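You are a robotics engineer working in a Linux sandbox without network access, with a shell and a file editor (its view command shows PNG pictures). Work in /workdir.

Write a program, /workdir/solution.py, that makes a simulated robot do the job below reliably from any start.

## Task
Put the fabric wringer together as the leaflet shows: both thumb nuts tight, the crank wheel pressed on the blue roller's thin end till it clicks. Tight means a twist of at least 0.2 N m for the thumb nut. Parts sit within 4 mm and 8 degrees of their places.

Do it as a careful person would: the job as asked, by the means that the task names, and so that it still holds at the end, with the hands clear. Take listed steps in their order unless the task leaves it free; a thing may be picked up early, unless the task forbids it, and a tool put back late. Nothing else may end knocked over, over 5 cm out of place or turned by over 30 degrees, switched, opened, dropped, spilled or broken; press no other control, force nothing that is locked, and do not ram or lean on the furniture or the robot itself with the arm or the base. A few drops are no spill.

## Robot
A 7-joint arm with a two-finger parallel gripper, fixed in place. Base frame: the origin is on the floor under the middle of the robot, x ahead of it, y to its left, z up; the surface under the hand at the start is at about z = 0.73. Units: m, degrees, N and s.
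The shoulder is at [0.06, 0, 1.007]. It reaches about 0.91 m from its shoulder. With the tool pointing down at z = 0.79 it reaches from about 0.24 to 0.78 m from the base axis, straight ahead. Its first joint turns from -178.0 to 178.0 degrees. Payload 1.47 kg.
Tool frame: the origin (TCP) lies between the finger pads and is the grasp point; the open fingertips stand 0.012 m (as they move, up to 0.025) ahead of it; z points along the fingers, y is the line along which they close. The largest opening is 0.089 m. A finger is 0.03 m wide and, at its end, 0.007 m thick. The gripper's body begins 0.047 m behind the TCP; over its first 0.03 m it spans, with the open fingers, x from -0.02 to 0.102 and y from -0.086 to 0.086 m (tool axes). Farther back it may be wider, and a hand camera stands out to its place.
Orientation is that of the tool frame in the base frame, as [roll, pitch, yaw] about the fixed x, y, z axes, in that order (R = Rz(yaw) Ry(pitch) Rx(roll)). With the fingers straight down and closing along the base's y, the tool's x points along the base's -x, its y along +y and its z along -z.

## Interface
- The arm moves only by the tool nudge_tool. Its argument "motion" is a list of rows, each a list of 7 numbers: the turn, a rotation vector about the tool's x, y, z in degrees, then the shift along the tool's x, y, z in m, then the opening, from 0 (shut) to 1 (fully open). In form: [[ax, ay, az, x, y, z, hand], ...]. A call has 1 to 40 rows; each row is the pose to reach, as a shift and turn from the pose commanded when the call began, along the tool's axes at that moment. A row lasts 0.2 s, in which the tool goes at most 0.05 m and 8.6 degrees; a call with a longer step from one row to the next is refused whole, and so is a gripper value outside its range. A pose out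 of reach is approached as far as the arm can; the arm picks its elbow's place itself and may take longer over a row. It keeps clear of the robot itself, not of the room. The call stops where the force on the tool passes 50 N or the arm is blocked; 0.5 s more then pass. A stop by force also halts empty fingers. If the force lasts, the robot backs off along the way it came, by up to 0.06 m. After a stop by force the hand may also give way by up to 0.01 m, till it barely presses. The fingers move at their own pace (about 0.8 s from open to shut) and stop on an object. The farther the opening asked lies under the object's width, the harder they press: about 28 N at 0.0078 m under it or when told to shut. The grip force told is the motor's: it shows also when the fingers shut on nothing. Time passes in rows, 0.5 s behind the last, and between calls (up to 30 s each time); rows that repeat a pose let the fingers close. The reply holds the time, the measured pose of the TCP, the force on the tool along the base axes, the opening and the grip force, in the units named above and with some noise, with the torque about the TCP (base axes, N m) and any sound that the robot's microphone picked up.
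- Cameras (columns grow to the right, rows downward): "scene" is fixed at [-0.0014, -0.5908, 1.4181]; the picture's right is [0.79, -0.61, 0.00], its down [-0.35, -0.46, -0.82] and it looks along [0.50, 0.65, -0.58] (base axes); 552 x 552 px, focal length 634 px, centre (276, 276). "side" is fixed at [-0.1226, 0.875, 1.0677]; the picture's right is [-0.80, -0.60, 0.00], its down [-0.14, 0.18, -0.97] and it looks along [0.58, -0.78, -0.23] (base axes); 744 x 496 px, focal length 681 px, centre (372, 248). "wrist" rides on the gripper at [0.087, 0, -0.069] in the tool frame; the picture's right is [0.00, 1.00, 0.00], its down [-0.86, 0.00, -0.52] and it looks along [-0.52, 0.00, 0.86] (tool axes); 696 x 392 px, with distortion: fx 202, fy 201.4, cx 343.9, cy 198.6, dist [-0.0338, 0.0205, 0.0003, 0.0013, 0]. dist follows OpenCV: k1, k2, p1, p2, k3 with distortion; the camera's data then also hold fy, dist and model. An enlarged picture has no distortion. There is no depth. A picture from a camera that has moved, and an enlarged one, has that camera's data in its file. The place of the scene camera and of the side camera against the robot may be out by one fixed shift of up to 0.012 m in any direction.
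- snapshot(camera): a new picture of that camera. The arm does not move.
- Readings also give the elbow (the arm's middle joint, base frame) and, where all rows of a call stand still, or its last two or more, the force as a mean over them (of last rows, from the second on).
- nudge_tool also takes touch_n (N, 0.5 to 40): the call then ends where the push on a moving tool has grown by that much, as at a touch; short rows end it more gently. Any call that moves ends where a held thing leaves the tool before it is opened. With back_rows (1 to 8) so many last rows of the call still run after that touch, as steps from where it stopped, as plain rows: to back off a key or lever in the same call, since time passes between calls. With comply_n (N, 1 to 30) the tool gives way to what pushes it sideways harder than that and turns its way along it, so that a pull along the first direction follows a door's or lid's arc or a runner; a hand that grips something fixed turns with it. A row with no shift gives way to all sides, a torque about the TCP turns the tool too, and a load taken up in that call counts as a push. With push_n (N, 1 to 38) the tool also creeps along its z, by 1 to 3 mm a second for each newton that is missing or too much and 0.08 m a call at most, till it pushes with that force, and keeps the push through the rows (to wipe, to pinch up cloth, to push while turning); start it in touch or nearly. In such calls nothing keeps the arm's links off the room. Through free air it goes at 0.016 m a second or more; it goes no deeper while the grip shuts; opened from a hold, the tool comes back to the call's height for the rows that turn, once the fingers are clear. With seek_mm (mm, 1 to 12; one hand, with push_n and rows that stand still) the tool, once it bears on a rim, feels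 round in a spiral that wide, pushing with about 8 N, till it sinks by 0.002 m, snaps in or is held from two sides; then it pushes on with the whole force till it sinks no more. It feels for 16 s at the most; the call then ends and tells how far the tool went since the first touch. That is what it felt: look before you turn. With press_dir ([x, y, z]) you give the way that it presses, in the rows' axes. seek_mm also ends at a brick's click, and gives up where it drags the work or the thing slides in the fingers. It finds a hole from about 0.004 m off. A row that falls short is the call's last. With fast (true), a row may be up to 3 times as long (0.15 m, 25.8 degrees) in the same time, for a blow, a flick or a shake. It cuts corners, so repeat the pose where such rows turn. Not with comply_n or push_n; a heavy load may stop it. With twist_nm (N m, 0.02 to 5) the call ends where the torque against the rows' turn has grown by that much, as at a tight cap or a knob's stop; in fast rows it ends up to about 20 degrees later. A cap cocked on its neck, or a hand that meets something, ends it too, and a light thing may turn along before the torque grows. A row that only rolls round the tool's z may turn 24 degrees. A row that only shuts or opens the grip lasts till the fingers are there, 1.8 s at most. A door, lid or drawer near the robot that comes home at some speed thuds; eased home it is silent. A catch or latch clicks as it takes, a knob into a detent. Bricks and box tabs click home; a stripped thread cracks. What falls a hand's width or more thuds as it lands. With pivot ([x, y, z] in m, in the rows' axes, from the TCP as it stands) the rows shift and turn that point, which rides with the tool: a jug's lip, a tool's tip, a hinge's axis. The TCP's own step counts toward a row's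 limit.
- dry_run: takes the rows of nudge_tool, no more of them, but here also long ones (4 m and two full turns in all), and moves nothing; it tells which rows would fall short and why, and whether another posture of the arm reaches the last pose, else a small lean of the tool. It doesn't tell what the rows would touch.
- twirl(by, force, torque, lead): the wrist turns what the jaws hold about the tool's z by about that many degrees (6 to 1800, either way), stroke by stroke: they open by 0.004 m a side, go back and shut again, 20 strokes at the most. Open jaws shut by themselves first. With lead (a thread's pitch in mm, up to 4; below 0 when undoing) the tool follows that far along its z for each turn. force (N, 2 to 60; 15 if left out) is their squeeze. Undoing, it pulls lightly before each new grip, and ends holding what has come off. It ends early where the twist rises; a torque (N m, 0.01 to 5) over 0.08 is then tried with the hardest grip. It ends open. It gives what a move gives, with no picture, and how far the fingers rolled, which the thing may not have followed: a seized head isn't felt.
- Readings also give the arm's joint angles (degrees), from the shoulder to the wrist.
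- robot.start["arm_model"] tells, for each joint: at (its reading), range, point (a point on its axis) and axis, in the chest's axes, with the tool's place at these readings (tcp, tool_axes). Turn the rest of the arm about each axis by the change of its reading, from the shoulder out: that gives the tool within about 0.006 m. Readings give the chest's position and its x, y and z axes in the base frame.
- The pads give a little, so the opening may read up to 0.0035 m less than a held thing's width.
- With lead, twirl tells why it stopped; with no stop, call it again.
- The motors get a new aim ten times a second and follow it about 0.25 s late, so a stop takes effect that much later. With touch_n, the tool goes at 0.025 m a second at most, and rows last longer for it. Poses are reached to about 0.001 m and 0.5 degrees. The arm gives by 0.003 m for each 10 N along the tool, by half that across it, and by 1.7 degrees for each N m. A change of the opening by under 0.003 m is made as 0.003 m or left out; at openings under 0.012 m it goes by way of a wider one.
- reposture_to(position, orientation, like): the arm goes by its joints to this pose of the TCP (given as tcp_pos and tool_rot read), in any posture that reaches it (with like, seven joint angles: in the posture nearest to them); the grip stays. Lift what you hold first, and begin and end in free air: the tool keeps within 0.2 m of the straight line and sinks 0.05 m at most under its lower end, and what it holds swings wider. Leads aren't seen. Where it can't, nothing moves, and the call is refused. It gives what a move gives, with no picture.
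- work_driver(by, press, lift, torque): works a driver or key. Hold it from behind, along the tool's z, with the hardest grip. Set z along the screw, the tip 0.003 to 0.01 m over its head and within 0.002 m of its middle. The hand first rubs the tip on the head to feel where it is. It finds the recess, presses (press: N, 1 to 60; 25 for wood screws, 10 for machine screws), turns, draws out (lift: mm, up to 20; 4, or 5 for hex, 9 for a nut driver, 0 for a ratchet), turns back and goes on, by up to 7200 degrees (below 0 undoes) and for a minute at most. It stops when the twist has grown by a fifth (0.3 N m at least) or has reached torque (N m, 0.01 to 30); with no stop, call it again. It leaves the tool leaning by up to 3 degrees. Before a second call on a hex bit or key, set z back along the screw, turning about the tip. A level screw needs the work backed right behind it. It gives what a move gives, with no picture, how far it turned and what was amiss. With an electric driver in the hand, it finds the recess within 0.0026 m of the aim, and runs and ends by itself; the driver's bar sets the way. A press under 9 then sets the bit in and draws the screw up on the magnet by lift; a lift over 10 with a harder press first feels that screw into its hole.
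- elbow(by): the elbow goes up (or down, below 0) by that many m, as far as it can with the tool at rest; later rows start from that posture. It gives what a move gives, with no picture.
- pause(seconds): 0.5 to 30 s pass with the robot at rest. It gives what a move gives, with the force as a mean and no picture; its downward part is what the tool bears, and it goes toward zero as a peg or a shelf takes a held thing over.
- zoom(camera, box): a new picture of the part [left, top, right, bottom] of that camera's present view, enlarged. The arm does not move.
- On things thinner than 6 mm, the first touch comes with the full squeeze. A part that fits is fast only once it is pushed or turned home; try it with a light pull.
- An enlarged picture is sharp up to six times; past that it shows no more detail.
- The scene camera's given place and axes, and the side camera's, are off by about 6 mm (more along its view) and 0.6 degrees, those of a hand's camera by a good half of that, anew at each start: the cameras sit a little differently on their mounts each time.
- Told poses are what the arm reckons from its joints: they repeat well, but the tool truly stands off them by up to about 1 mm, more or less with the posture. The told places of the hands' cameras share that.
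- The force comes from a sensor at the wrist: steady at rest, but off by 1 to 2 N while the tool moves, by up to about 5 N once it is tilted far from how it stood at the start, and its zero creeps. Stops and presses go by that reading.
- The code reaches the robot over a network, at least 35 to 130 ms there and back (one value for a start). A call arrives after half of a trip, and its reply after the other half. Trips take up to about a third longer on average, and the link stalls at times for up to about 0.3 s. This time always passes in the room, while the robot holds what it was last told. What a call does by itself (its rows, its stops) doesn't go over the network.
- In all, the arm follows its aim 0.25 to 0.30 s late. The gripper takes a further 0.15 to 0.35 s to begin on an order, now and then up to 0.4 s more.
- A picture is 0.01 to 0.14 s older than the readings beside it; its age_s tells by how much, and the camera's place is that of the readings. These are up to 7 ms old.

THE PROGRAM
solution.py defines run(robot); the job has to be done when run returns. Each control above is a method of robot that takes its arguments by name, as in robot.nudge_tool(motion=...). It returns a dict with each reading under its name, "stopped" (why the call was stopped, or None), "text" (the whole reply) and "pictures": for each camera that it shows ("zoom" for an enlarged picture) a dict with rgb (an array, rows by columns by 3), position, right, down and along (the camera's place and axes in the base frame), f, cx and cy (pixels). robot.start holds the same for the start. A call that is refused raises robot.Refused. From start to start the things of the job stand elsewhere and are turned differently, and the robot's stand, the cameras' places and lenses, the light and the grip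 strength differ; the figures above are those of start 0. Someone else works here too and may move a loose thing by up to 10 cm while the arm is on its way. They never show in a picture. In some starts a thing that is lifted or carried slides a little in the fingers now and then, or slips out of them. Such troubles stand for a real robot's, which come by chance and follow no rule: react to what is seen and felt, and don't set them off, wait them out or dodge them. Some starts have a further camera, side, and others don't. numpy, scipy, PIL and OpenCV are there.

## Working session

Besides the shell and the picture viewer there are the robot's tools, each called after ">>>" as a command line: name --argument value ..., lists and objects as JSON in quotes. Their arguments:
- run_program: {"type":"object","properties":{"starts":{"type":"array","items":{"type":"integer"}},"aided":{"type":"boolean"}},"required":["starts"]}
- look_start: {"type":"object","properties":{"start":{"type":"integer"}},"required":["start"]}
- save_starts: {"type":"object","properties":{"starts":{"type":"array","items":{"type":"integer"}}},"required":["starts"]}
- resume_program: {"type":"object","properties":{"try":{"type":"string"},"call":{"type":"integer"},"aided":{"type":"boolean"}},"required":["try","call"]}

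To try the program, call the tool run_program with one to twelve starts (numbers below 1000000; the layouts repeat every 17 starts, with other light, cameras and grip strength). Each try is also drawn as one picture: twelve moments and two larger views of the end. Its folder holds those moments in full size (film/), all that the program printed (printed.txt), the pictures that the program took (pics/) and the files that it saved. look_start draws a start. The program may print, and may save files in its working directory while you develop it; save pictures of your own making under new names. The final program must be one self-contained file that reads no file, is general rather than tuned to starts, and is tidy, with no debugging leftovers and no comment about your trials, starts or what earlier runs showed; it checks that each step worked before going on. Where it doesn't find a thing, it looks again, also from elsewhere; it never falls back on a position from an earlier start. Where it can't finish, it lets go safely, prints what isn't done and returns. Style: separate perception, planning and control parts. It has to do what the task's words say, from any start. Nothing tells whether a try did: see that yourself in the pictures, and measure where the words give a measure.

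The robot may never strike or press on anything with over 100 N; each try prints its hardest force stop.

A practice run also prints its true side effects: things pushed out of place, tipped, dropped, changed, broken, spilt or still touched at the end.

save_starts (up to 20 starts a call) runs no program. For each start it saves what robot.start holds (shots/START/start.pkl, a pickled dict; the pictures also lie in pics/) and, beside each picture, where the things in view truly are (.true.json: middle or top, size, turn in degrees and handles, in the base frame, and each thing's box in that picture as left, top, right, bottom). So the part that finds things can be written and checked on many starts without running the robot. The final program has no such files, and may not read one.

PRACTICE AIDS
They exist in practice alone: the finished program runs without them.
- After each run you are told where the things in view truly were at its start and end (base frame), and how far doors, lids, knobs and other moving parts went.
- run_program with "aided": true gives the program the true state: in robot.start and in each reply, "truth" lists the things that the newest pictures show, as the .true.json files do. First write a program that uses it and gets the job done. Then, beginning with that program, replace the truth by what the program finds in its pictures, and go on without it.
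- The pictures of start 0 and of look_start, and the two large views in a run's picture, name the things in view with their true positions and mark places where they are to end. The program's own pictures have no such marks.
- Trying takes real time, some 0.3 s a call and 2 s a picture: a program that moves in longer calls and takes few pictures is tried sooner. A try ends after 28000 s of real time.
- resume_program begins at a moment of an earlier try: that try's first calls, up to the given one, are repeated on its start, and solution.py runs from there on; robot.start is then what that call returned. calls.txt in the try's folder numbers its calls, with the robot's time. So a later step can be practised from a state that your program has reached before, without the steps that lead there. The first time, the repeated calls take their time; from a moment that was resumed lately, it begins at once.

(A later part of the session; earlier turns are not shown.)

```bash
cd /workdir && ls && wc -l src/*.py && cat dev/xc.py && cat dev/build.sh
```

```text
dev
pics
runs
shots
solution.py
src
start0
    19 src/00_head.py
   229 src/10_geom.py
   128 src/20_parts.py
   242 src/30_view.py
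   193 src/32_find.py
   176 src/34_measure.py
    85 src/40_kin.py
   443 src/42_plan.py
   140 src/50_arm.py
   114 src/52_move.py
   224 src/60_scout.py
   293 src/70_job.py
  2286 total

def _xc(robot):
    A=Assembly(robot); A.persist('frame',A.get_ready); rec=[]
    for it in sorted(A.bench.loose,key=lambda i:heading(i.middle)):
        step=next(s for s in LEAFLET if s.kind is it.kind); A.attempt=1
        plan=A.planner.plan_fitting(it,step) or (it.kind in SMALL_KINDS and A.planner.plan_shifting(it))
        try:
            if plan: A.approach(it,plan)
            else: A.scout.inspect(it)
            if it.pose[2,2]<.95 and it.kind in SMALL_KINDS: A.scout.inspect(it)
        except Setback as e: L('SETBACK',e)
_run=_xc
_loc=locate
def locate(item,views,screens,h):
    _D.states[len(_D.views)-1]=(item.kind.name,item.pose,len(views)); return _loc(item,views,screens,h)
cd /workdir; if [ "$1" = clean ]; then cat src/*.py > solution.py; else cat src/*.py dev/debug.py $1 > solution.py; fi; python -m py_compile solution.py && rm -rf __pycache__
```

>>> run_program --starts '[2,7,14,16,4,5]' --aided true

```text
start 2: the program ran to its end; ended at 171 s after 119 calls; force stops 0; side effects: none; picture: runs/028_start2/film.png
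truly, at the start (base frame, m): wringer frame middle [0.61, 0.076, 0.819], turned -179.0 degrees; drip pan middle [0.587, -0.34, 0.747], turned -91.0 degrees; blue drive roller middle [0.645, 0.284, 0.764], turned 179.0 degrees; white roller middle [0.717, 0.293, 0.764], turned 179.0 degrees; top bar middle [0.545, 0.296, 0.745], turned -91.0 degrees; brass bearing middle [0.45, 0.059, 0.748], turned 42.0 degrees; pressure block middle [0.451, 0.14, 0.752], turned -154.0 degrees; red spring middle [0.576, -0.177, 0.749], turned 109.0 degrees; guide rod middle [0.673, -0.311, 0.757], turned -1.0 degrees; brass bearing middle [0.56, -0.038, 0.748], turned -5.0 degrees; pressure block middle [0.642, -0.103, 0.752], turned 96.0 degrees; red spring middle [0.405, -0.127, 0.74], turned 167.0 degrees; guide rod middle [0.721, -0.312, 0.757], turned -1.0 degrees; thumb nut middle [0.54, -0.09, 0.746], turned 111.0 degrees; thumb nut middle [0.429, 0.002, 0.746], turned -61.0 degrees; crank wheel middle [0.487, -0.379, 0.767], turned -91.0 degrees
truly, at the end (base frame, m): wringer frame middle [0.61, 0.076, 0.819], turned -179.0 degrees; drip pan middle [0.587, -0.34, 0.747], turned -91.0 degrees; blue drive roller middle [0.645, 0.284, 0.764], turned 179.0 degrees; white roller middle [0.717, 0.293, 0.764], turned 179.0 degrees; top bar middle [0.545, 0.296, 0.745], turned -91.0 degrees; brass bearing middle [0.45, 0.059, 0.748], turned 42.0 degrees; pressure block middle [0.451, 0.14, 0.752], turned -154.0 degrees; red spring middle [0.576, -0.177, 0.749], turned 109.0 degrees; guide rod middle [0.673, -0.311, 0.757], turned -1.0 degrees; brass bearing middle [0.56, -0.038, 0.748], turned -5.0 degrees; pressure block middle [0.642, -0.103, 0.752], turned 96.0 degrees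; red spring middle [0.405, -0.127, 0.74], turned 167.0 degrees; guide rod middle [0.721, -0.312, 0.757], turned -1.0 degrees; thumb nut middle [0.54, -0.09, 0.746], turned 111.0 degrees; thumb nut middle [0.429, 0.002, 0.746], turned -61.0 degrees; crank wheel middle [0.487, -0.379, 0.767], turned -91.0 degrees
real 172 cpu 39

start 7: the program ran to its end; ended at 170 s after 124 calls; force stops 0; side effects: none; picture: runs/028_start7/film.png
truly, at the start (base frame, m): wringer frame middle [0.403, -0.302, 0.819], turned -136.0 degrees; drip pan middle [0.124, -0.489, 0.747], turned -136.0 degrees; blue drive roller middle [0.608, -0.09, 0.764], turned 134.0 degrees; white roller middle [0.665, -0.135, 0.764], turned 134.0 degrees; top bar middle [0.545, -0.011, 0.745], turned -136.0 degrees; brass bearing middle [0.172, -0.23, 0.748], turned 180.0 degrees; pressure block middle [0.317, -0.249, 0.752], turned -104.0 degrees; red spring middle [0.351, -0.012, 0.737], turned -136.0 degrees; guide rod middle [0.205, -0.529, 0.757], turned -46.0 degrees; brass bearing middle [0.275, -0.295, 0.748], turned 144.0 degrees; pressure block middle [0.227, -0.181, 0.752], turned 41.0 degrees; red spring middle [0.385, -0.172, 0.749], turned 128.0 degrees; guide rod middle [0.238, -0.564, 0.757], turned -46.0 degrees; thumb nut middle [0.23, -0.356, 0.746], turned 83.0 degrees; thumb nut middle [0.26, -0.134, 0.746], turned -102.0 degrees; crank wheel middle [0.026, -0.445, 0.767], turned -136.0 degrees
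truly, at the end (base frame, m): wringer frame middle [0.403, -0.302, 0.819], turned -136.0 degrees; drip pan middle [0.124, -0.489, 0.747], turned -136.0 degrees; blue drive roller middle [0.608, -0.09, 0.764], turned 134.0 degrees; white roller middle [0.665, -0.135, 0.764], turned 134.0 degrees; top bar middle [0.545, -0.011, 0.745], turned -136.0 degrees; brass bearing middle [0.172, -0.23, 0.748], turned 180.0 degrees; pressure block middle [0.317, -0.249, 0.752], turned -104.0 degrees; red spring middle [0.351, -0.012, 0.737], turned -136.0 degrees; guide rod middle [0.205, -0.529, 0.757], turned -46.0 degrees; brass bearing middle [0.275, -0.295, 0.748], turned 144.0 degrees; pressure block middle [0.227, -0.181, 0.752], turned 41.0 degrees; red spring middle [0.385, -0.172, 0.749], turned 128.0 degrees; guide rod middle [0.238, -0.564, 0.757], turned -46.0 degrees; thumb nut middle [0.23, -0.356, 0.746], turned 83.0 degrees; thumb nut middle [0.26, -0.134, 0.746], turned -102.0 degrees; crank wheel middle [0.026, -0.445, 0.767], turned -136.0 degrees
real 177 cpu 41

start 14: the program ran to its end; ended at 209 s after 128 calls; force stops 0; side effects: none; picture: runs/028_start14/film.png
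truly, at the start (base frame, m): wringer frame middle [0.474, 0.442, 0.819], turned -44.0 degrees; drip pan middle [0.668, 0.168, 0.747], turned -44.0 degrees; blue drive roller middle [0.256, 0.641, 0.764], turned -134.0 degrees; white roller middle [0.299, 0.699, 0.764], turned -134.0 degrees; top bar middle [0.179, 0.576, 0.745], turned -44.0 degrees; brass bearing middle [0.239, 0.435, 0.748], turned -81.0 degrees; pressure block middle [0.35, 0.287, 0.752], turned 154.0 degrees; red spring middle [0.547, 0.302, 0.749], turned 76.0 degrees; guide rod middle [0.706, 0.25, 0.757], turned 46.0 degrees; brass bearing middle [0.459, 0.318, 0.748], turned -99.0 degrees; pressure block middle [0.316, 0.44, 0.752], turned -125.0 degrees; red spring middle [0.317, 0.324, 0.749], turned 6.0 degrees; guide rod middle [0.74, 0.284, 0.757], turned 46.0 degrees; thumb nut middle [0.364, 0.216, 0.743], turned 132.0 degrees; thumb nut middle [0.429, 0.178, 0.746], turned 55.0 degrees; crank wheel middle [0.627, 0.069, 0.767], turned -44.0 degrees
truly, at the end (base frame, m): wringer frame middle [0.474, 0.442, 0.819], turned -44.0 degrees; drip pan middle [0.668, 0.168, 0.747], turned -44.0 degrees; blue drive roller middle [0.256, 0.641, 0.764], turned -134.0 degrees; white roller middle [0.299, 0.699, 0.764], turned -134.0 degrees; top bar middle [0.179, 0.576, 0.745], turned -44.0 degrees; brass bearing middle [0.239, 0.435, 0.748], turned -81.0 degrees; pressure block middle [0.35, 0.287, 0.752], turned 154.0 degrees; red spring middle [0.547, 0.302, 0.749], turned 76.0 degrees; guide rod middle [0.706, 0.25, 0.757], turned 46.0 degrees; brass bearing middle [0.459, 0.318, 0.748], turned -99.0 degrees; pressure block middle [0.316, 0.44, 0.752], turned -125.0 degrees;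 red spring middle [0.317, 0.324, 0.749], turned 6.0 degrees; guide rod middle [0.74, 0.284, 0.757], turned 46.0 degrees; thumb nut middle [0.364, 0.216, 0.743], turned 132.0 degrees; thumb nut middle [0.429, 0.178, 0.746], turned 55.0 degrees; crank wheel middle [0.627, 0.069, 0.767], turned -44.0 degrees
real 223 cpu 64

start 16: the program ran to its end; ended at 200 s after 134 calls; force stops 0; side effects: none; picture: runs/028_start16/film.png
truly, at the start (base frame, m): wringer frame middle [0.464, 0.313, 0.819], turned -46.0 degrees; drip pan middle [0.652, 0.035, 0.747], turned -46.0 degrees; blue drive roller middle [0.251, 0.517, 0.764], turned -136.0 degrees; white roller middle [0.295, 0.575, 0.764], turned -136.0 degrees; top bar middle [0.172, 0.455, 0.745], turned -46.0 degrees; brass bearing middle [0.219, 0.264, 0.748], turned 54.0 degrees; pressure block middle [0.421, 0.066, 0.752], turned -129.0 degrees; red spring middle [0.318, 0.312, 0.749], turned -164.0 degrees; guide rod middle [0.692, 0.116, 0.757], turned 44.0 degrees; brass bearing middle [0.379, 0.108, 0.748], turned 56.0 degrees; pressure block middle [0.26, 0.304, 0.752], turned 61.0 degrees; red spring middle [0.462, 0.168, 0.749], turned 22.0 degrees; guide rod middle [0.726, 0.15, 0.757], turned 44.0 degrees; thumb nut middle [0.558, 0.188, 0.746], turned -149.0 degrees; thumb nut middle [0.321, 0.127, 0.742], turned 90.0 degrees; crank wheel middle [0.608, -0.063, 0.767], turned -46.0 degrees
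truly, at the end (base frame, m): wringer frame middle [0.464, 0.313, 0.819], turned -46.0 degrees; drip pan middle [0.652, 0.035, 0.747], turned -46.0 degrees; blue drive roller middle [0.251, 0.517, 0.764], turned -136.0 degrees; white roller middle [0.295, 0.575, 0.764], turned -136.0 degrees; top bar middle [0.172, 0.455, 0.745], turned -46.0 degrees; brass bearing middle [0.219, 0.264, 0.748], turned 54.0 degrees; pressure block middle [0.421, 0.066, 0.752], turned -129.0 degrees; red spring middle [0.318, 0.312, 0.749], turned -164.0 degrees; guide rod middle [0.692, 0.116, 0.757], turned 44.0 degrees; brass bearing middle [0.38, 0.108, 0.748], turned 56.0 degrees; pressure block middle [0.26, 0.304, 0.752], turned 61.0 degrees; red spring middle [0.462, 0.168, 0.749], turned 22.0 degrees; guide rod middle [0.726, 0.15, 0.757], turned 44.0 degrees; thumb nut middle [0.558, 0.188, 0.746], turned -149.0 degrees; thumb nut middle [0.321, 0.127, 0.742], turned 90.0 degrees; crank wheel middle [0.608, -0.063, 0.767], turned -46.0 degrees
real 221 cpu 55

start 4: the program ran to its end; ended at 155 s after 118 calls; force stops 0; side effects: none; picture: runs/028_start4/film.png
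truly, at the start (base frame, m): wringer frame middle [0.485, 0.43, 0.819], turned -46.0 degrees; drip pan middle [0.67, 0.151, 0.747], turned -46.0 degrees; blue drive roller middle [0.273, 0.636, 0.764], turned -136.0 degrees; white roller middle [0.318, 0.693, 0.764], turned -136.0 degrees; top bar middle [0.194, 0.574, 0.745], turned -46.0 degrees; brass bearing middle [0.409, 0.375, 0.748], turned -96.0 degrees; pressure block middle [0.413, 0.183, 0.752], turned 32.0 degrees; red spring middle [0.271, 0.358, 0.749], turned 29.0 degrees; guide rod middle [0.711, 0.232, 0.757], turned 44.0 degrees; brass bearing middle [0.262, 0.426, 0.748], turned 163.0 degrees; pressure block middle [0.421, 0.323, 0.752], turned -38.0 degrees; red spring middle [0.375, 0.256, 0.749], turned 40.0 degrees; guide rod middle [0.745, 0.265, 0.757], turned 44.0 degrees; thumb nut middle [0.449, 0.211, 0.746], turned 82.0 degrees; thumb nut middle [0.464, 0.28, 0.746], turned -124.0 degrees; crank wheel middle [0.626, 0.053, 0.767], turned -46.0 degrees
truly, at the end (base frame, m): wringer frame middle [0.485, 0.43, 0.819], turned -46.0 degrees; drip pan middle [0.67, 0.151, 0.747], turned -46.0 degrees; blue drive roller middle [0.273, 0.636, 0.764], turned -136.0 degrees; white roller middle [0.318, 0.693, 0.764], turned -136.0 degrees; top bar middle [0.194, 0.574, 0.745], turned -46.0 degrees; brass bearing middle [0.409, 0.375, 0.748], turned -96.0 degrees; pressure block middle [0.413, 0.183, 0.752], turned 32.0 degrees; red spring middle [0.271, 0.358, 0.749], turned 29.0 degrees; guide rod middle [0.711, 0.232, 0.757], turned 44.0 degrees; brass bearing middle [0.262, 0.426, 0.748], turned 163.0 degrees; pressure block middle [0.421, 0.323, 0.752], turned -38.0 degrees;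 red spring middle [0.375, 0.256, 0.749], turned 40.0 degrees; guide rod middle [0.745, 0.265, 0.757], turned 44.0 degrees; thumb nut middle [0.449, 0.211, 0.746], turned 82.0 degrees; thumb nut middle [0.464, 0.28, 0.746], turned -124.0 degrees; crank wheel middle [0.626, 0.053, 0.767], turned -46.0 degrees
real 166 cpu 40

start 5: the program ran to its end; ended at 185 s after 127 calls; force stops 0; side effects: none; picture: runs/028_start5/film.png
truly, at the start (base frame, m): wringer frame middle [0.488, -0.03, 0.819], turned -90.0 degrees; drip pan middle [0.428, -0.36, 0.747], turned -90.0 degrees; blue drive roller middle [0.478, 0.265, 0.764], turned -180.0 degrees; white roller middle [0.55, 0.275, 0.764], turned -180.0 degrees; top bar middle [0.378, 0.275, 0.745], turned -90.0 degrees; brass bearing middle [0.278, 0.068, 0.748], turned 123.0 degrees; pressure block middle [0.273, -0.161, 0.752], turned -105.0 degrees; red spring middle [0.281, 0.0, 0.749], turned 75.0 degrees; guide rod middle [0.513, -0.33, 0.757], turned 0.0 degrees; brass bearing middle [0.336, 0.041, 0.748], turned 101.0 degrees; pressure block middle [0.383, 0.062, 0.752], turned 172.0 degrees; red spring middle [0.366, 0.105, 0.749], turned 17.0 degrees; guide rod middle [0.561, -0.33, 0.757], turned 0.0 degrees; thumb nut middle [0.267, -0.081, 0.746], turned -122.0 degrees; thumb nut middle [0.373, -0.132, 0.746], turned 55.0 degrees; crank wheel middle [0.328, -0.4, 0.767], turned -90.0 degrees
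truly, at the end (base frame, m): wringer frame middle [0.488, -0.03, 0.819], turned -90.0 degrees; drip pan middle [0.428, -0.36, 0.747], turned -90.0 degrees; blue drive roller middle [0.478, 0.265, 0.764], turned -180.0 degrees; white roller middle [0.55, 0.275, 0.764], turned -180.0 degrees; top bar middle [0.378, 0.275, 0.745], turned -90.0 degrees; brass bearing middle [0.278, 0.068, 0.748], turned 123.0 degrees; pressure block middle [0.273, -0.161, 0.752], turned -105.0 degrees; red spring middle [0.281, 0.0, 0.749], turned 75.0 degrees; guide rod middle [0.513, -0.33, 0.757], turned 0.0 degrees; brass bearing middle [0.336, 0.041, 0.748], turned 101.0 degrees; pressure block middle [0.383, 0.062, 0.752], turned 172.0 degrees; red spring middle [0.366, 0.105, 0.749], turned 17.0 degrees; guide rod middle [0.561, -0.33, 0.757], turned 0.0 degrees; thumb nut middle [0.267, -0.081, 0.746], turned -122.0 degrees; thumb nut middle [0.373, -0.132, 0.746], turned 55.0 degrees; crank wheel middle [0.328, -0.4, 0.767], turned -90.0 degrees
real 201 cpu 52
```

```bash
cd /workdir && cat src/00_head.py src/10_geom.py src/20_parts.py
```

```text
"""Assembles the fabric wringer in the order of its leaflet.

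Sections: geometry (poses, solids, the parts' drawings), perception (cameras, finding and
fitting parts), planning (arm model, clearance, choice of grips), control (moves and guarded
moves) and the job itself.  Lengths are in metres unless a table says millimetres.
"""
import functools
import itertools
import math

import cv2
import numpy as np
from scipy import ndimage
from scipy.spatial.transform import Rotation

MM = 0.001
X, Y, Z = np.eye(3)


# ======================================================================================
# Geometry
# ======================================================================================

def turn(axis, degrees):
    """Rotation matrix about an axis."""
    x, y, z = unit(axis)
    cross = np.array([[0, -z, y], [z, 0, -x], [-y, x, 0]])
    angle = math.radians(degrees)
    return np.eye(3) + math.sin(angle) * cross + (1 - math.cos(angle)) * cross @ cross


def unit(v):
    v = np.asarray(v, float)
    return v / max(np.linalg.norm(v), 1e-12)


def pose(position=(0, 0, 0), rotation=None):
    """4 x 4 pose from a position and a rotation matrix."""
    result = np.eye(4)
    result[:3, 3] = position
    if rotation is not None:
        result[:3, :3] = rotation
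    return result


def squared(matrix):
    """The rotation matrix nearest to a rounded one."""
    u, _, v = np.linalg.svd(matrix)
    return u @ v


def spin(axis, degrees):
    """Pose that only turns."""
    return pose(rotation=turn(axis, degrees))


def inverse(p):
    return pose(-p[:3, :3].T @ p[:3, 3], p[:3, :3].T)


def apply(p, points):
    return np.asarray(points, float) @ p[:3, :3].T + p[:3, 3]


def shifted(p, offset):
    """The pose moved by an offset along the base axes."""
    return pose(p[:3, 3] + offset, p[:3, :3])


def twist(values):
    """Small pose from a shift (m) and a rotation vector (radians)."""
    angle = np.linalg.norm(values[3:])
    return pose(values[:3], turn(values[3:], math.degrees(angle)) if angle > 0 else None)


def rotation_vector(rotation):
    return Rotation.from_matrix(rotation).as_rotvec(degrees=True)


def angle_between(a, b):
    return math.degrees(math.acos(np.clip(unit(a) @ unit(b), -1, 1)))


def heading(v):
    return math.degrees(math.atan2(v[1], v[0]))


def wrap(degrees):
    return (degrees + 180) % 360 - 180


def gap_between(a, b):
    """Distance (m) and angle (degrees) between two poses."""
    return (np.linalg.norm(a[:3, 3] - b[:3, 3]),
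            np.linalg.norm(rotation_vector(a[:3, :3].T @ b[:3, :3])))


def aligning(a, b):
    """The least rotation that takes direction a to direction b."""
    axis = np.cross(a, b)
    if np.linalg.norm(axis) < 1e-9:
        axis = np.cross(a, X if abs(unit(a)[0]) < 0.9 else Y)
    return turn(axis, angle_between(a, b))


def between(waypoints, stride, swing):
    """Poses along straight pieces through the waypoints, at most a stride and a swing apart."""
    poses = [waypoints[0]]
    for a, b in zip(waypoints, waypoints[1:]):
        distance, angle = gap_between(a, b)
        count = max(1, math.ceil(max(distance / stride, angle / swing) - 1e-6))
        axis = rotation_vector(a[:3, :3].T @ b[:3, :3])
        poses += [pose(a[:3, 3] + (b[:3, 3] - a[:3, 3]) * s, a[:3, :3] @ turn(axis, angle * s))
                  for s in np.arange(1, count + 1) / count]
    return poses


def downward(yaw):
    """Tool rotation with the fingers straight down and the hand camera toward that heading."""
    return turn(Z, yaw) @ turn(X, 180)


class Solid:
    """A body made of boxes and of cylinders along its z, with flat marks drawn on it.

    All in millimetres: a box is (x0, x1, y0, y1, z0, z1), a cylinder (x, y, radius, z0, z1),
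    a line two points, a ring (x, y, radius, z).  Plain boxes and cylinders take up room but
    have no edges worth looking for.  Of a ribbed body only the outline and the marks count.
    """

    def __init__(self, boxes=(), cylinders=(), lines=(), rings=(), plain_boxes=(),
                 plain_cylinders=(), ribbed=False):
        self.ribbed = ribbed
        corners = np.array([*boxes, *plain_boxes], float).reshape(-1, 3, 2) * MM
        self.low, self.high = corners.min(axis=2), corners.max(axis=2)
        self.cylinders = np.array([*cylinders, *plain_cylinders], float).reshape(-1, 5) * MM
        self.cylinders[:, 3:].sort(axis=1)
        self.edged_boxes, self.edged_cylinders = len(boxes), len(cylinders)
        self.lines = np.array(lines, float).reshape(-1, 2, 3) * MM
        self.rings = np.array(rings, float).reshape(-1, 4) * MM
        c = self.cylinders
        lows = np.vstack([self.low, np.c_[c[:, :2] - c[:, 2:3], c[:, 3]]])
        highs = np.vstack([self.high, np.c_[c[:, :2] + c[:, 2:3], c[:, 4]]])
        self.bounds = np.array([lows.min(axis=0), highs.max(axis=0)])
        self.middle = self.bounds.mean(axis=0)
        self.radius = np.linalg.norm(self.bounds[1] - self.middle)
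        self.corners = np.array(list(itertools.product(*self.bounds.T)))
        circle = np.array([turn(Z, a)[0] for a in range(0, 360, 20)])
        self.hulls = [np.array(list(itertools.product(*box))) for box in corners]
        self.hulls += [np.vstack([circle * r + (x, y, z) for z in ends]) for x, y, r, *ends in c]

    def cast(self, eye, rays):
        """Depth along each ray to the first face that it hits, and a code for that face."""
        depth = np.full(len(rays), np.inf)
        face = np.full(len(rays), -1)
        rays = np.where(np.abs(rays) < 1e-12, 1e-12, rays)
        for low, high in zip(self.low, self.high):
            a, b = (low - eye) / rays, (high - eye) / rays
            near = np.minimum(a, b)
            enter = near.max(axis=1)
            hit = (enter < np.maximum(a, b).min(axis=1)) & (enter > 0) & (enter < depth)
            depth[hit], face[hit] = enter[hit], near[hit].argmax(axis=1)
        flat = (rays[:, :2] ** 2).sum(axis=1)
        for x, y, radius, z0, z1 in self.cylinders:
            offset = eye[:2] - (x, y)
            half = rays[:, :2] @ offset / flat
            square = half ** 2 - (offset @ offset - radius ** 2) / flat
            root = np.sqrt(np.maximum(square, 0))
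            a, b = (z0 - eye[2]) / rays[:, 2], (z1 - eye[2]) / rays[:, 2]
            side, cap = -half - root, np.minimum(a, b)
            enter = np.maximum(side, cap)
            hit = ((square > 0) & (enter < np.minimum(root - half, np.maximum(a, b)))
                   & (enter > 0) & (enter < depth))
            depth[hit], face[hit] = enter[hit], np.where(side > cap, 3, 2)[hit]
        return depth, face

    def distance(self, points):
        """Signed distance of each point from the body."""
        best = np.full(len(points), np.inf)
        for low, high in zip(self.low, self.high):
            out = np.maximum(low - points, points - high)
            best = np.minimum(best, np.linalg.norm(np.maximum(out, 0), axis=1)
                              + np.minimum(out.max(axis=1), 0))
        for x, y, radius, z0, z1 in self.cylinders:
            a = np.hypot(points[:, 0] - x, points[:, 1] - y) - radius
            b = np.maximum(z0 - points[:, 2], points[:, 2] - z1)
            best = np.minimum(best, np.hypot(np.maximum(a, 0), np.maximum(b, 0))
                              + np.minimum(np.maximum(a, b), 0))
        return best

    def edges(self, eye, step):
        """Points and tangents of the edges seen from the eye, and which are on the outline."""
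        segments, circles = [(a, b, True) for a, b in self.lines], [(*r, True) for r in self.rings]
        for low, high in zip(self.low[:self.edged_boxes], self.high):
            for axis, (a, b) in itertools.product(range(3), itertools.product((0, 1), repeat=2)):
                start = np.where(np.roll([0, a, b], axis), high, low)
                segments.append((start, np.where(np.arange(3) == axis, high, start), False))
        for x, y, radius, z0, z1 in self.cylinders[:self.edged_cylinders]:
            circles += [(x, y, radius, z0, False), (x, y, radius, z1, False)]
            away = math.hypot(eye[0] - x, eye[1] - y)
            for sign in (-1, 1) if away > radius else ():
                a = math.atan2(eye[1] - y, eye[0] - x) + sign * math.acos(radius / away)
                at = (x + radius * math.cos(a), y + radius * math.sin(a))
                segments.append((np.array([*at, z0]), np.array([*at, z1]), False))
        points, tangents, marks = [], [], []
        for a, b, mark in segments:
            count = max(1, round(np.linalg.norm(b - a) / step))
            points.append(a + np.outer((np.arange(count) + 0.5) / count, b - a))
            tangents.append(np.tile(unit(b - a), (count, 1)))
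            marks.append(np.full(count, mark))
        for x, y, radius, z, mark in circles:
            count = max(12, round(2 * math.pi * radius / step))
            a = np.arange(count) * 2 * math.pi / count
            points.append(np.c_[x + radius * np.cos(a), y + radius * np.sin(a), np.full(count, z)])
            tangents.append(np.c_[-np.sin(a), np.cos(a), np.zeros(count)])
            marks.append(np.full(count, mark))
        points, tangents, marks = np.vstack(points), np.vstack(tangents), np.concatenate(marks)

        # An edge shows where the rays just to either side of it end on different faces.
        rays = points - eye
        length = np.linalg.norm(rays, axis=1)
        side = np.cross(rays, tangents)
        side *= 0.004 * MM / (np.linalg.norm(side, axis=1, keepdims=True) + 1e-12)
        (left, left_face), (right, right_face) = (
            self.cast(eye, (rays + s) / length[:, None]) for s in (side, -side))
        outline = np.isinf(left) | np.isinf(right)
        stepped = np.abs(np.minimum(left, 9) - np.minimum(right, 9)) > MM
        differ = outline if self.ribbed else stepped | (left_face != right_face)
        seen = (np.minimum(left, right) > length - 0.8 * MM) & (marks | differ)
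        return points[seen], tangents[seen], outline[seen]

    def skin(self, step):
        """Points spread over the surface."""
        def steps(a, b):
            return np.linspace(a, b, max(2, math.ceil((b - a) / step) + 1))

        points = []
        for low, high in zip(self.low, self.high):
            grid = np.stack(np.meshgrid(*map(steps, low, high)), axis=-1).reshape(-1, 3)
            points.append(grid[(np.isclose(grid, low) | np.isclose(grid, high)).any(axis=1)])
        for x, y, radius, z0, z1 in self.cylinders:
            loops = [(radius, z) for z in steps(z0, z1)]
            loops += [(r, z) for r in steps(0, radius)[:-1] for z in (z0, z1)]
            for r, z in loops:
                a = steps(0, 2 * math.pi * r)[1:] / max(r, 1e-9)
                points.append(np.c_[x + r * np.cos(a), y + r * np.sin(a), np.full(len(a), z)])
        points = np.vstack(points)
        return points[self.distance(points) > -0.2 * MM]


# ======================================================================================
# The parts and the hand, drawn in millimetres
# ======================================================================================

ENDS = (1, -1)
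UPRIGHT, LYING, HALF_TURN, END_FOR_END = np.eye(4), spin(Y, 90), spin(Z, 180), spin(X, 180)
FULL_OPENING = 0.0888
BASE_PLATE = (-121, 121, -58, 58, 0, 13)
ARROWS = [pair for e in ENDS for pair in itertools.combinations(
    [(39.7, e * 36.5, 14.3), (39.7, e * 55.4, 14.3), (90, e * 46, 14.3)], 2)]
THIN_END = (0, 0, 5, 118.5, 137.5)


def frame_solid(*boxes):
    """Origin under the base's middle, x along the rollers toward the red arrows."""
    boxes = list(boxes)
    for e, s in itertools.product(ENDS, ENDS):
        cheek = (e * 98.2, e * 111.5)
        boxes += [(*cheek, s * 8.3, s * 26.6, 14, 134), (*cheek, s * 26.6, s * 56.8, 14, 64.5),
                  (*cheek, s * 26.6, s * 38.4, 64.5, 75.6), (*cheek, s * 52.4, s * 56.8, 64.5, 75.5),
                  (e * 30.3, e * 81.2, s * 29.3, s * 32.1, 14, 18.6)]
    for e in ENDS:
        boxes += [(e * 94.1, e * 115.6, -15.8, 15.8, 14, 27.3),
                  (e * 81.2, e * 84, -32.1, 32.1, 14, 18.6)]
    studs = [(e * 105, e * 17.5, 3, 134, 158.8) for e in ENDS]
    return Solid(boxes, studs, ARROWS, plain_boxes=[BASE_PLATE])


def slider_solid(*peg):
    """A bearing or a pressure block: a core that runs in a cheek's slot, between two flanges."""
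    flanges = [(e * 7.85, e * 10.35, -14.8, 14.8, 0, 18) for e in ENDS]
    return Solid([*flanges, (-7.85, 7.85, -7.1, 7.1, 0, 18)], peg)


def roller_solid(*thin_end):
    collars = [(0, 0, 11, e * 86.1, e * 90.6) for e in ENDS]
    return Solid(cylinders=[(0, 0, 18, -74.7, 74.7), (0, 0, 7, -118.5, 118.5), *collars, *thin_end])


def fingertip(opening):
    """How far the fingertips stand ahead of the TCP: the fingers swing on arcs."""
    return math.sqrt(0.055 ** 2 - (0.035465 - (FULL_OPENING - opening) / 2) ** 2) - 0.030


@functools.lru_cache
def hand_solid(opening):
    """The room that the gripper and its camera take up, in the tool frame."""
    half, tip = opening / 2 / MM, fingertip(opening) / MM
    boxes = [(-25, 25, -50, 50, -70, -47), (-37.5, 37.5, -50, 50, -154, -70),
             (-55, -31, -17, 17, -121, -84), (72, 98, -22, 22, -103, -69),
             (98, 107, -22, 22, -97, -80), (35, 84, -22, 22, -128, -98)]
    for e in ENDS:
        boxes += [(-15, 15, e * half, e * (half + 7), tip - 39, tip),
                  (-11, 11, e * (half + 7), e * (half + 12), tip - 39, tip - 8),
                  (-18, 18, e * (half + 5), e * (half + 18), tip - 54, tip - 39),
                  (-18, 18, e * 30, e * max(half + 33, 55), -99, tip - 54)]
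    return Solid(plain_boxes=boxes, plain_cylinders=[(0, 0, 37.5, -154, -200)])


@functools.lru_cache
def hand_skin(opening):
    fine, coarse = (hand_solid(opening).skin(step * MM) for step in (2.5, 6))
    return np.vstack([fine[fine[:, 2] > fingertip(opening) - 0.02], coarse])


class Kind:
    """A sort of part.

    across: its width between the fingers.  rests: the ways in which it may lie on a table, the
    usual one first.  likenesses: the turns after which it is as good as before.  patch: for a
    long part, the length, width and height of its coloured top.  mark: what tells its ends apart.
    cradle: what it is laid out on.  room: the space to keep clear of, if more than the solid.
    """

    def __init__(self, name, solid, colour, across, rests, likenesses=(), patch=None, mark=None,
                 cradle=None, room=None):
        self.name, self.solid, self.colour, self.across = name, solid, colour, across * MM
        self.mark, self.cradle, self.room = mark, cradle, room or solid
        hull = np.vstack(self.room.hulls)
        self.rests = [shifted(rest, -Z * apply(rest, hull)[:, 2].min()) for rest in rests]
        self.round = not len(solid.low)
        self.reversible = bool(likenesses)
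        self.likenesses = [like @ spin(Z, roll) for like in (UPRIGHT, *likenesses)
                           for roll in range(0, 360, 10 if self.round else 360)]
        self.patch = None if patch is None else np.array(patch) * MM
        self.skin = self.room.skin(6 * MM)


def cradle_solid(half_length, height):
    chocks = [(e * (half_length - 18), e * half_length, -22, 22, 0, height) for e in ENDS]
    return Solid(plain_boxes=[(-half_length, half_length, -26, 26, 0, 6), *chocks])


FRAME = Kind("frame", frame_solid(), "green", 14, [UPRIGHT], patch=(242, 116, 14),
             mark=Solid(lines=ARROWS, plain_boxes=[BASE_PLATE]))
CAPPED_FRAME = Kind("frame", frame_solid((-121, 121, -28, 28, 134, 146)), "green", 14, [UPRIGHT])
PAN_RIM = [pair for e in ENDS for pair in (((-75, e * 27.7, 16), (75, e * 27.7, 16)),
                                           ((e * 79.5, -23, 16), (e * 79.5, 23, 16)))]
PAN = Kind("drip pan", Solid(lines=PAN_RIM, plain_boxes=[(-79.5, 79.5, -27.7, 27.7, 0, 16)]),
           "steel", 56, [UPRIGHT], [HALF_TURN], patch=(159, 55, 16))
BAR = Kind("top bar", Solid([(-121, 121, -28, 28, 0, 12)],
                            rings=[(e * 105, e * 17.5, 3.8, 12) for e in ENDS]),
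           "wood", 56, [UPRIGHT], [HALF_TURN], patch=(242, 56, 12))
BLUE_ROLLER = Kind("blue roller", roller_solid(THIN_END), "blue", 35.6, [LYING],
                   patch=(150, 36, 25), mark=Solid(cylinders=[THIN_END]),
                   cradle=cradle_solid(112, 34))
WHITE_ROLLER = Kind("white roller", roller_solid(), "white", 35.6, [LYING], [END_FOR_END],
                    patch=(150, 36, 25), cradle=cradle_solid(112, 34))
ROD = Kind("guide rod", Solid(cylinders=[(0, 0, 6, -115.5, 115.5),
                                         *[(0, 0, 8.7, e * 115.5, e * 121) for e in ENDS]]),
           "steel", 11.6, [LYING], [END_FOR_END], patch=(242, 12, 18), cradle=cradle_solid(86, 26))
BEARING = Kind("bearing", slider_solid(), "brass", 21, [UPRIGHT, LYING, spin(X, 90)], [HALF_TURN])
BLOCK = Kind("pressure block", slider_solid((0, 0, 3.85, 18, 26)), "black", 21,
             [UPRIGHT, LYING, spin(X, 90), spin(X, 145), spin(Y, 130)], [HALF_TURN])
SPRING = Kind("spring", Solid(cylinders=[(0, 0, 6.65, 1.2, 18.8)],
                              rings=[(0, 0, 4.6, z) for z in (1.2, 18.8)], ribbed=True),
              "red", 13.6, [UPRIGHT, LYING], [shifted(END_FOR_END, 20 * MM * Z)],
              room=Solid(plain_cylinders=[(0, 0, 6.8, 0, 20)]))
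NUT = Kind("thumb nut", Solid(cylinders=[(0, 0, 13.7, 4.8, 14.9), (0, 0, 7, 0, 4.8)],
                              rings=[(0, 0, 3.2, z) for z in (0, 14.9)]), "brass", 28,
           [spin(Y, tilt) for tilt in (0, 35, 60, 90, 180)])
WHEEL = Kind("crank wheel", Solid(cylinders=[(0, 0, 27.3, 19.2, 30.8), (0, 0, 13.75, 0, 19.2)]),
             "red", 55.6, [spin(Y, tilt) for tilt in (0, 55)],
             room=Solid(plain_cylinders=[(0, 0, 27.8, 19.2, 56), (0, 0, 13.75, 0, 19.2)]))
LONG_KINDS = [PAN, BAR, BLUE_ROLLER, WHITE_ROLLER, ROD]
SMALL_KINDS = [WHEEL, BEARING, NUT, BLOCK, SPRING]
```

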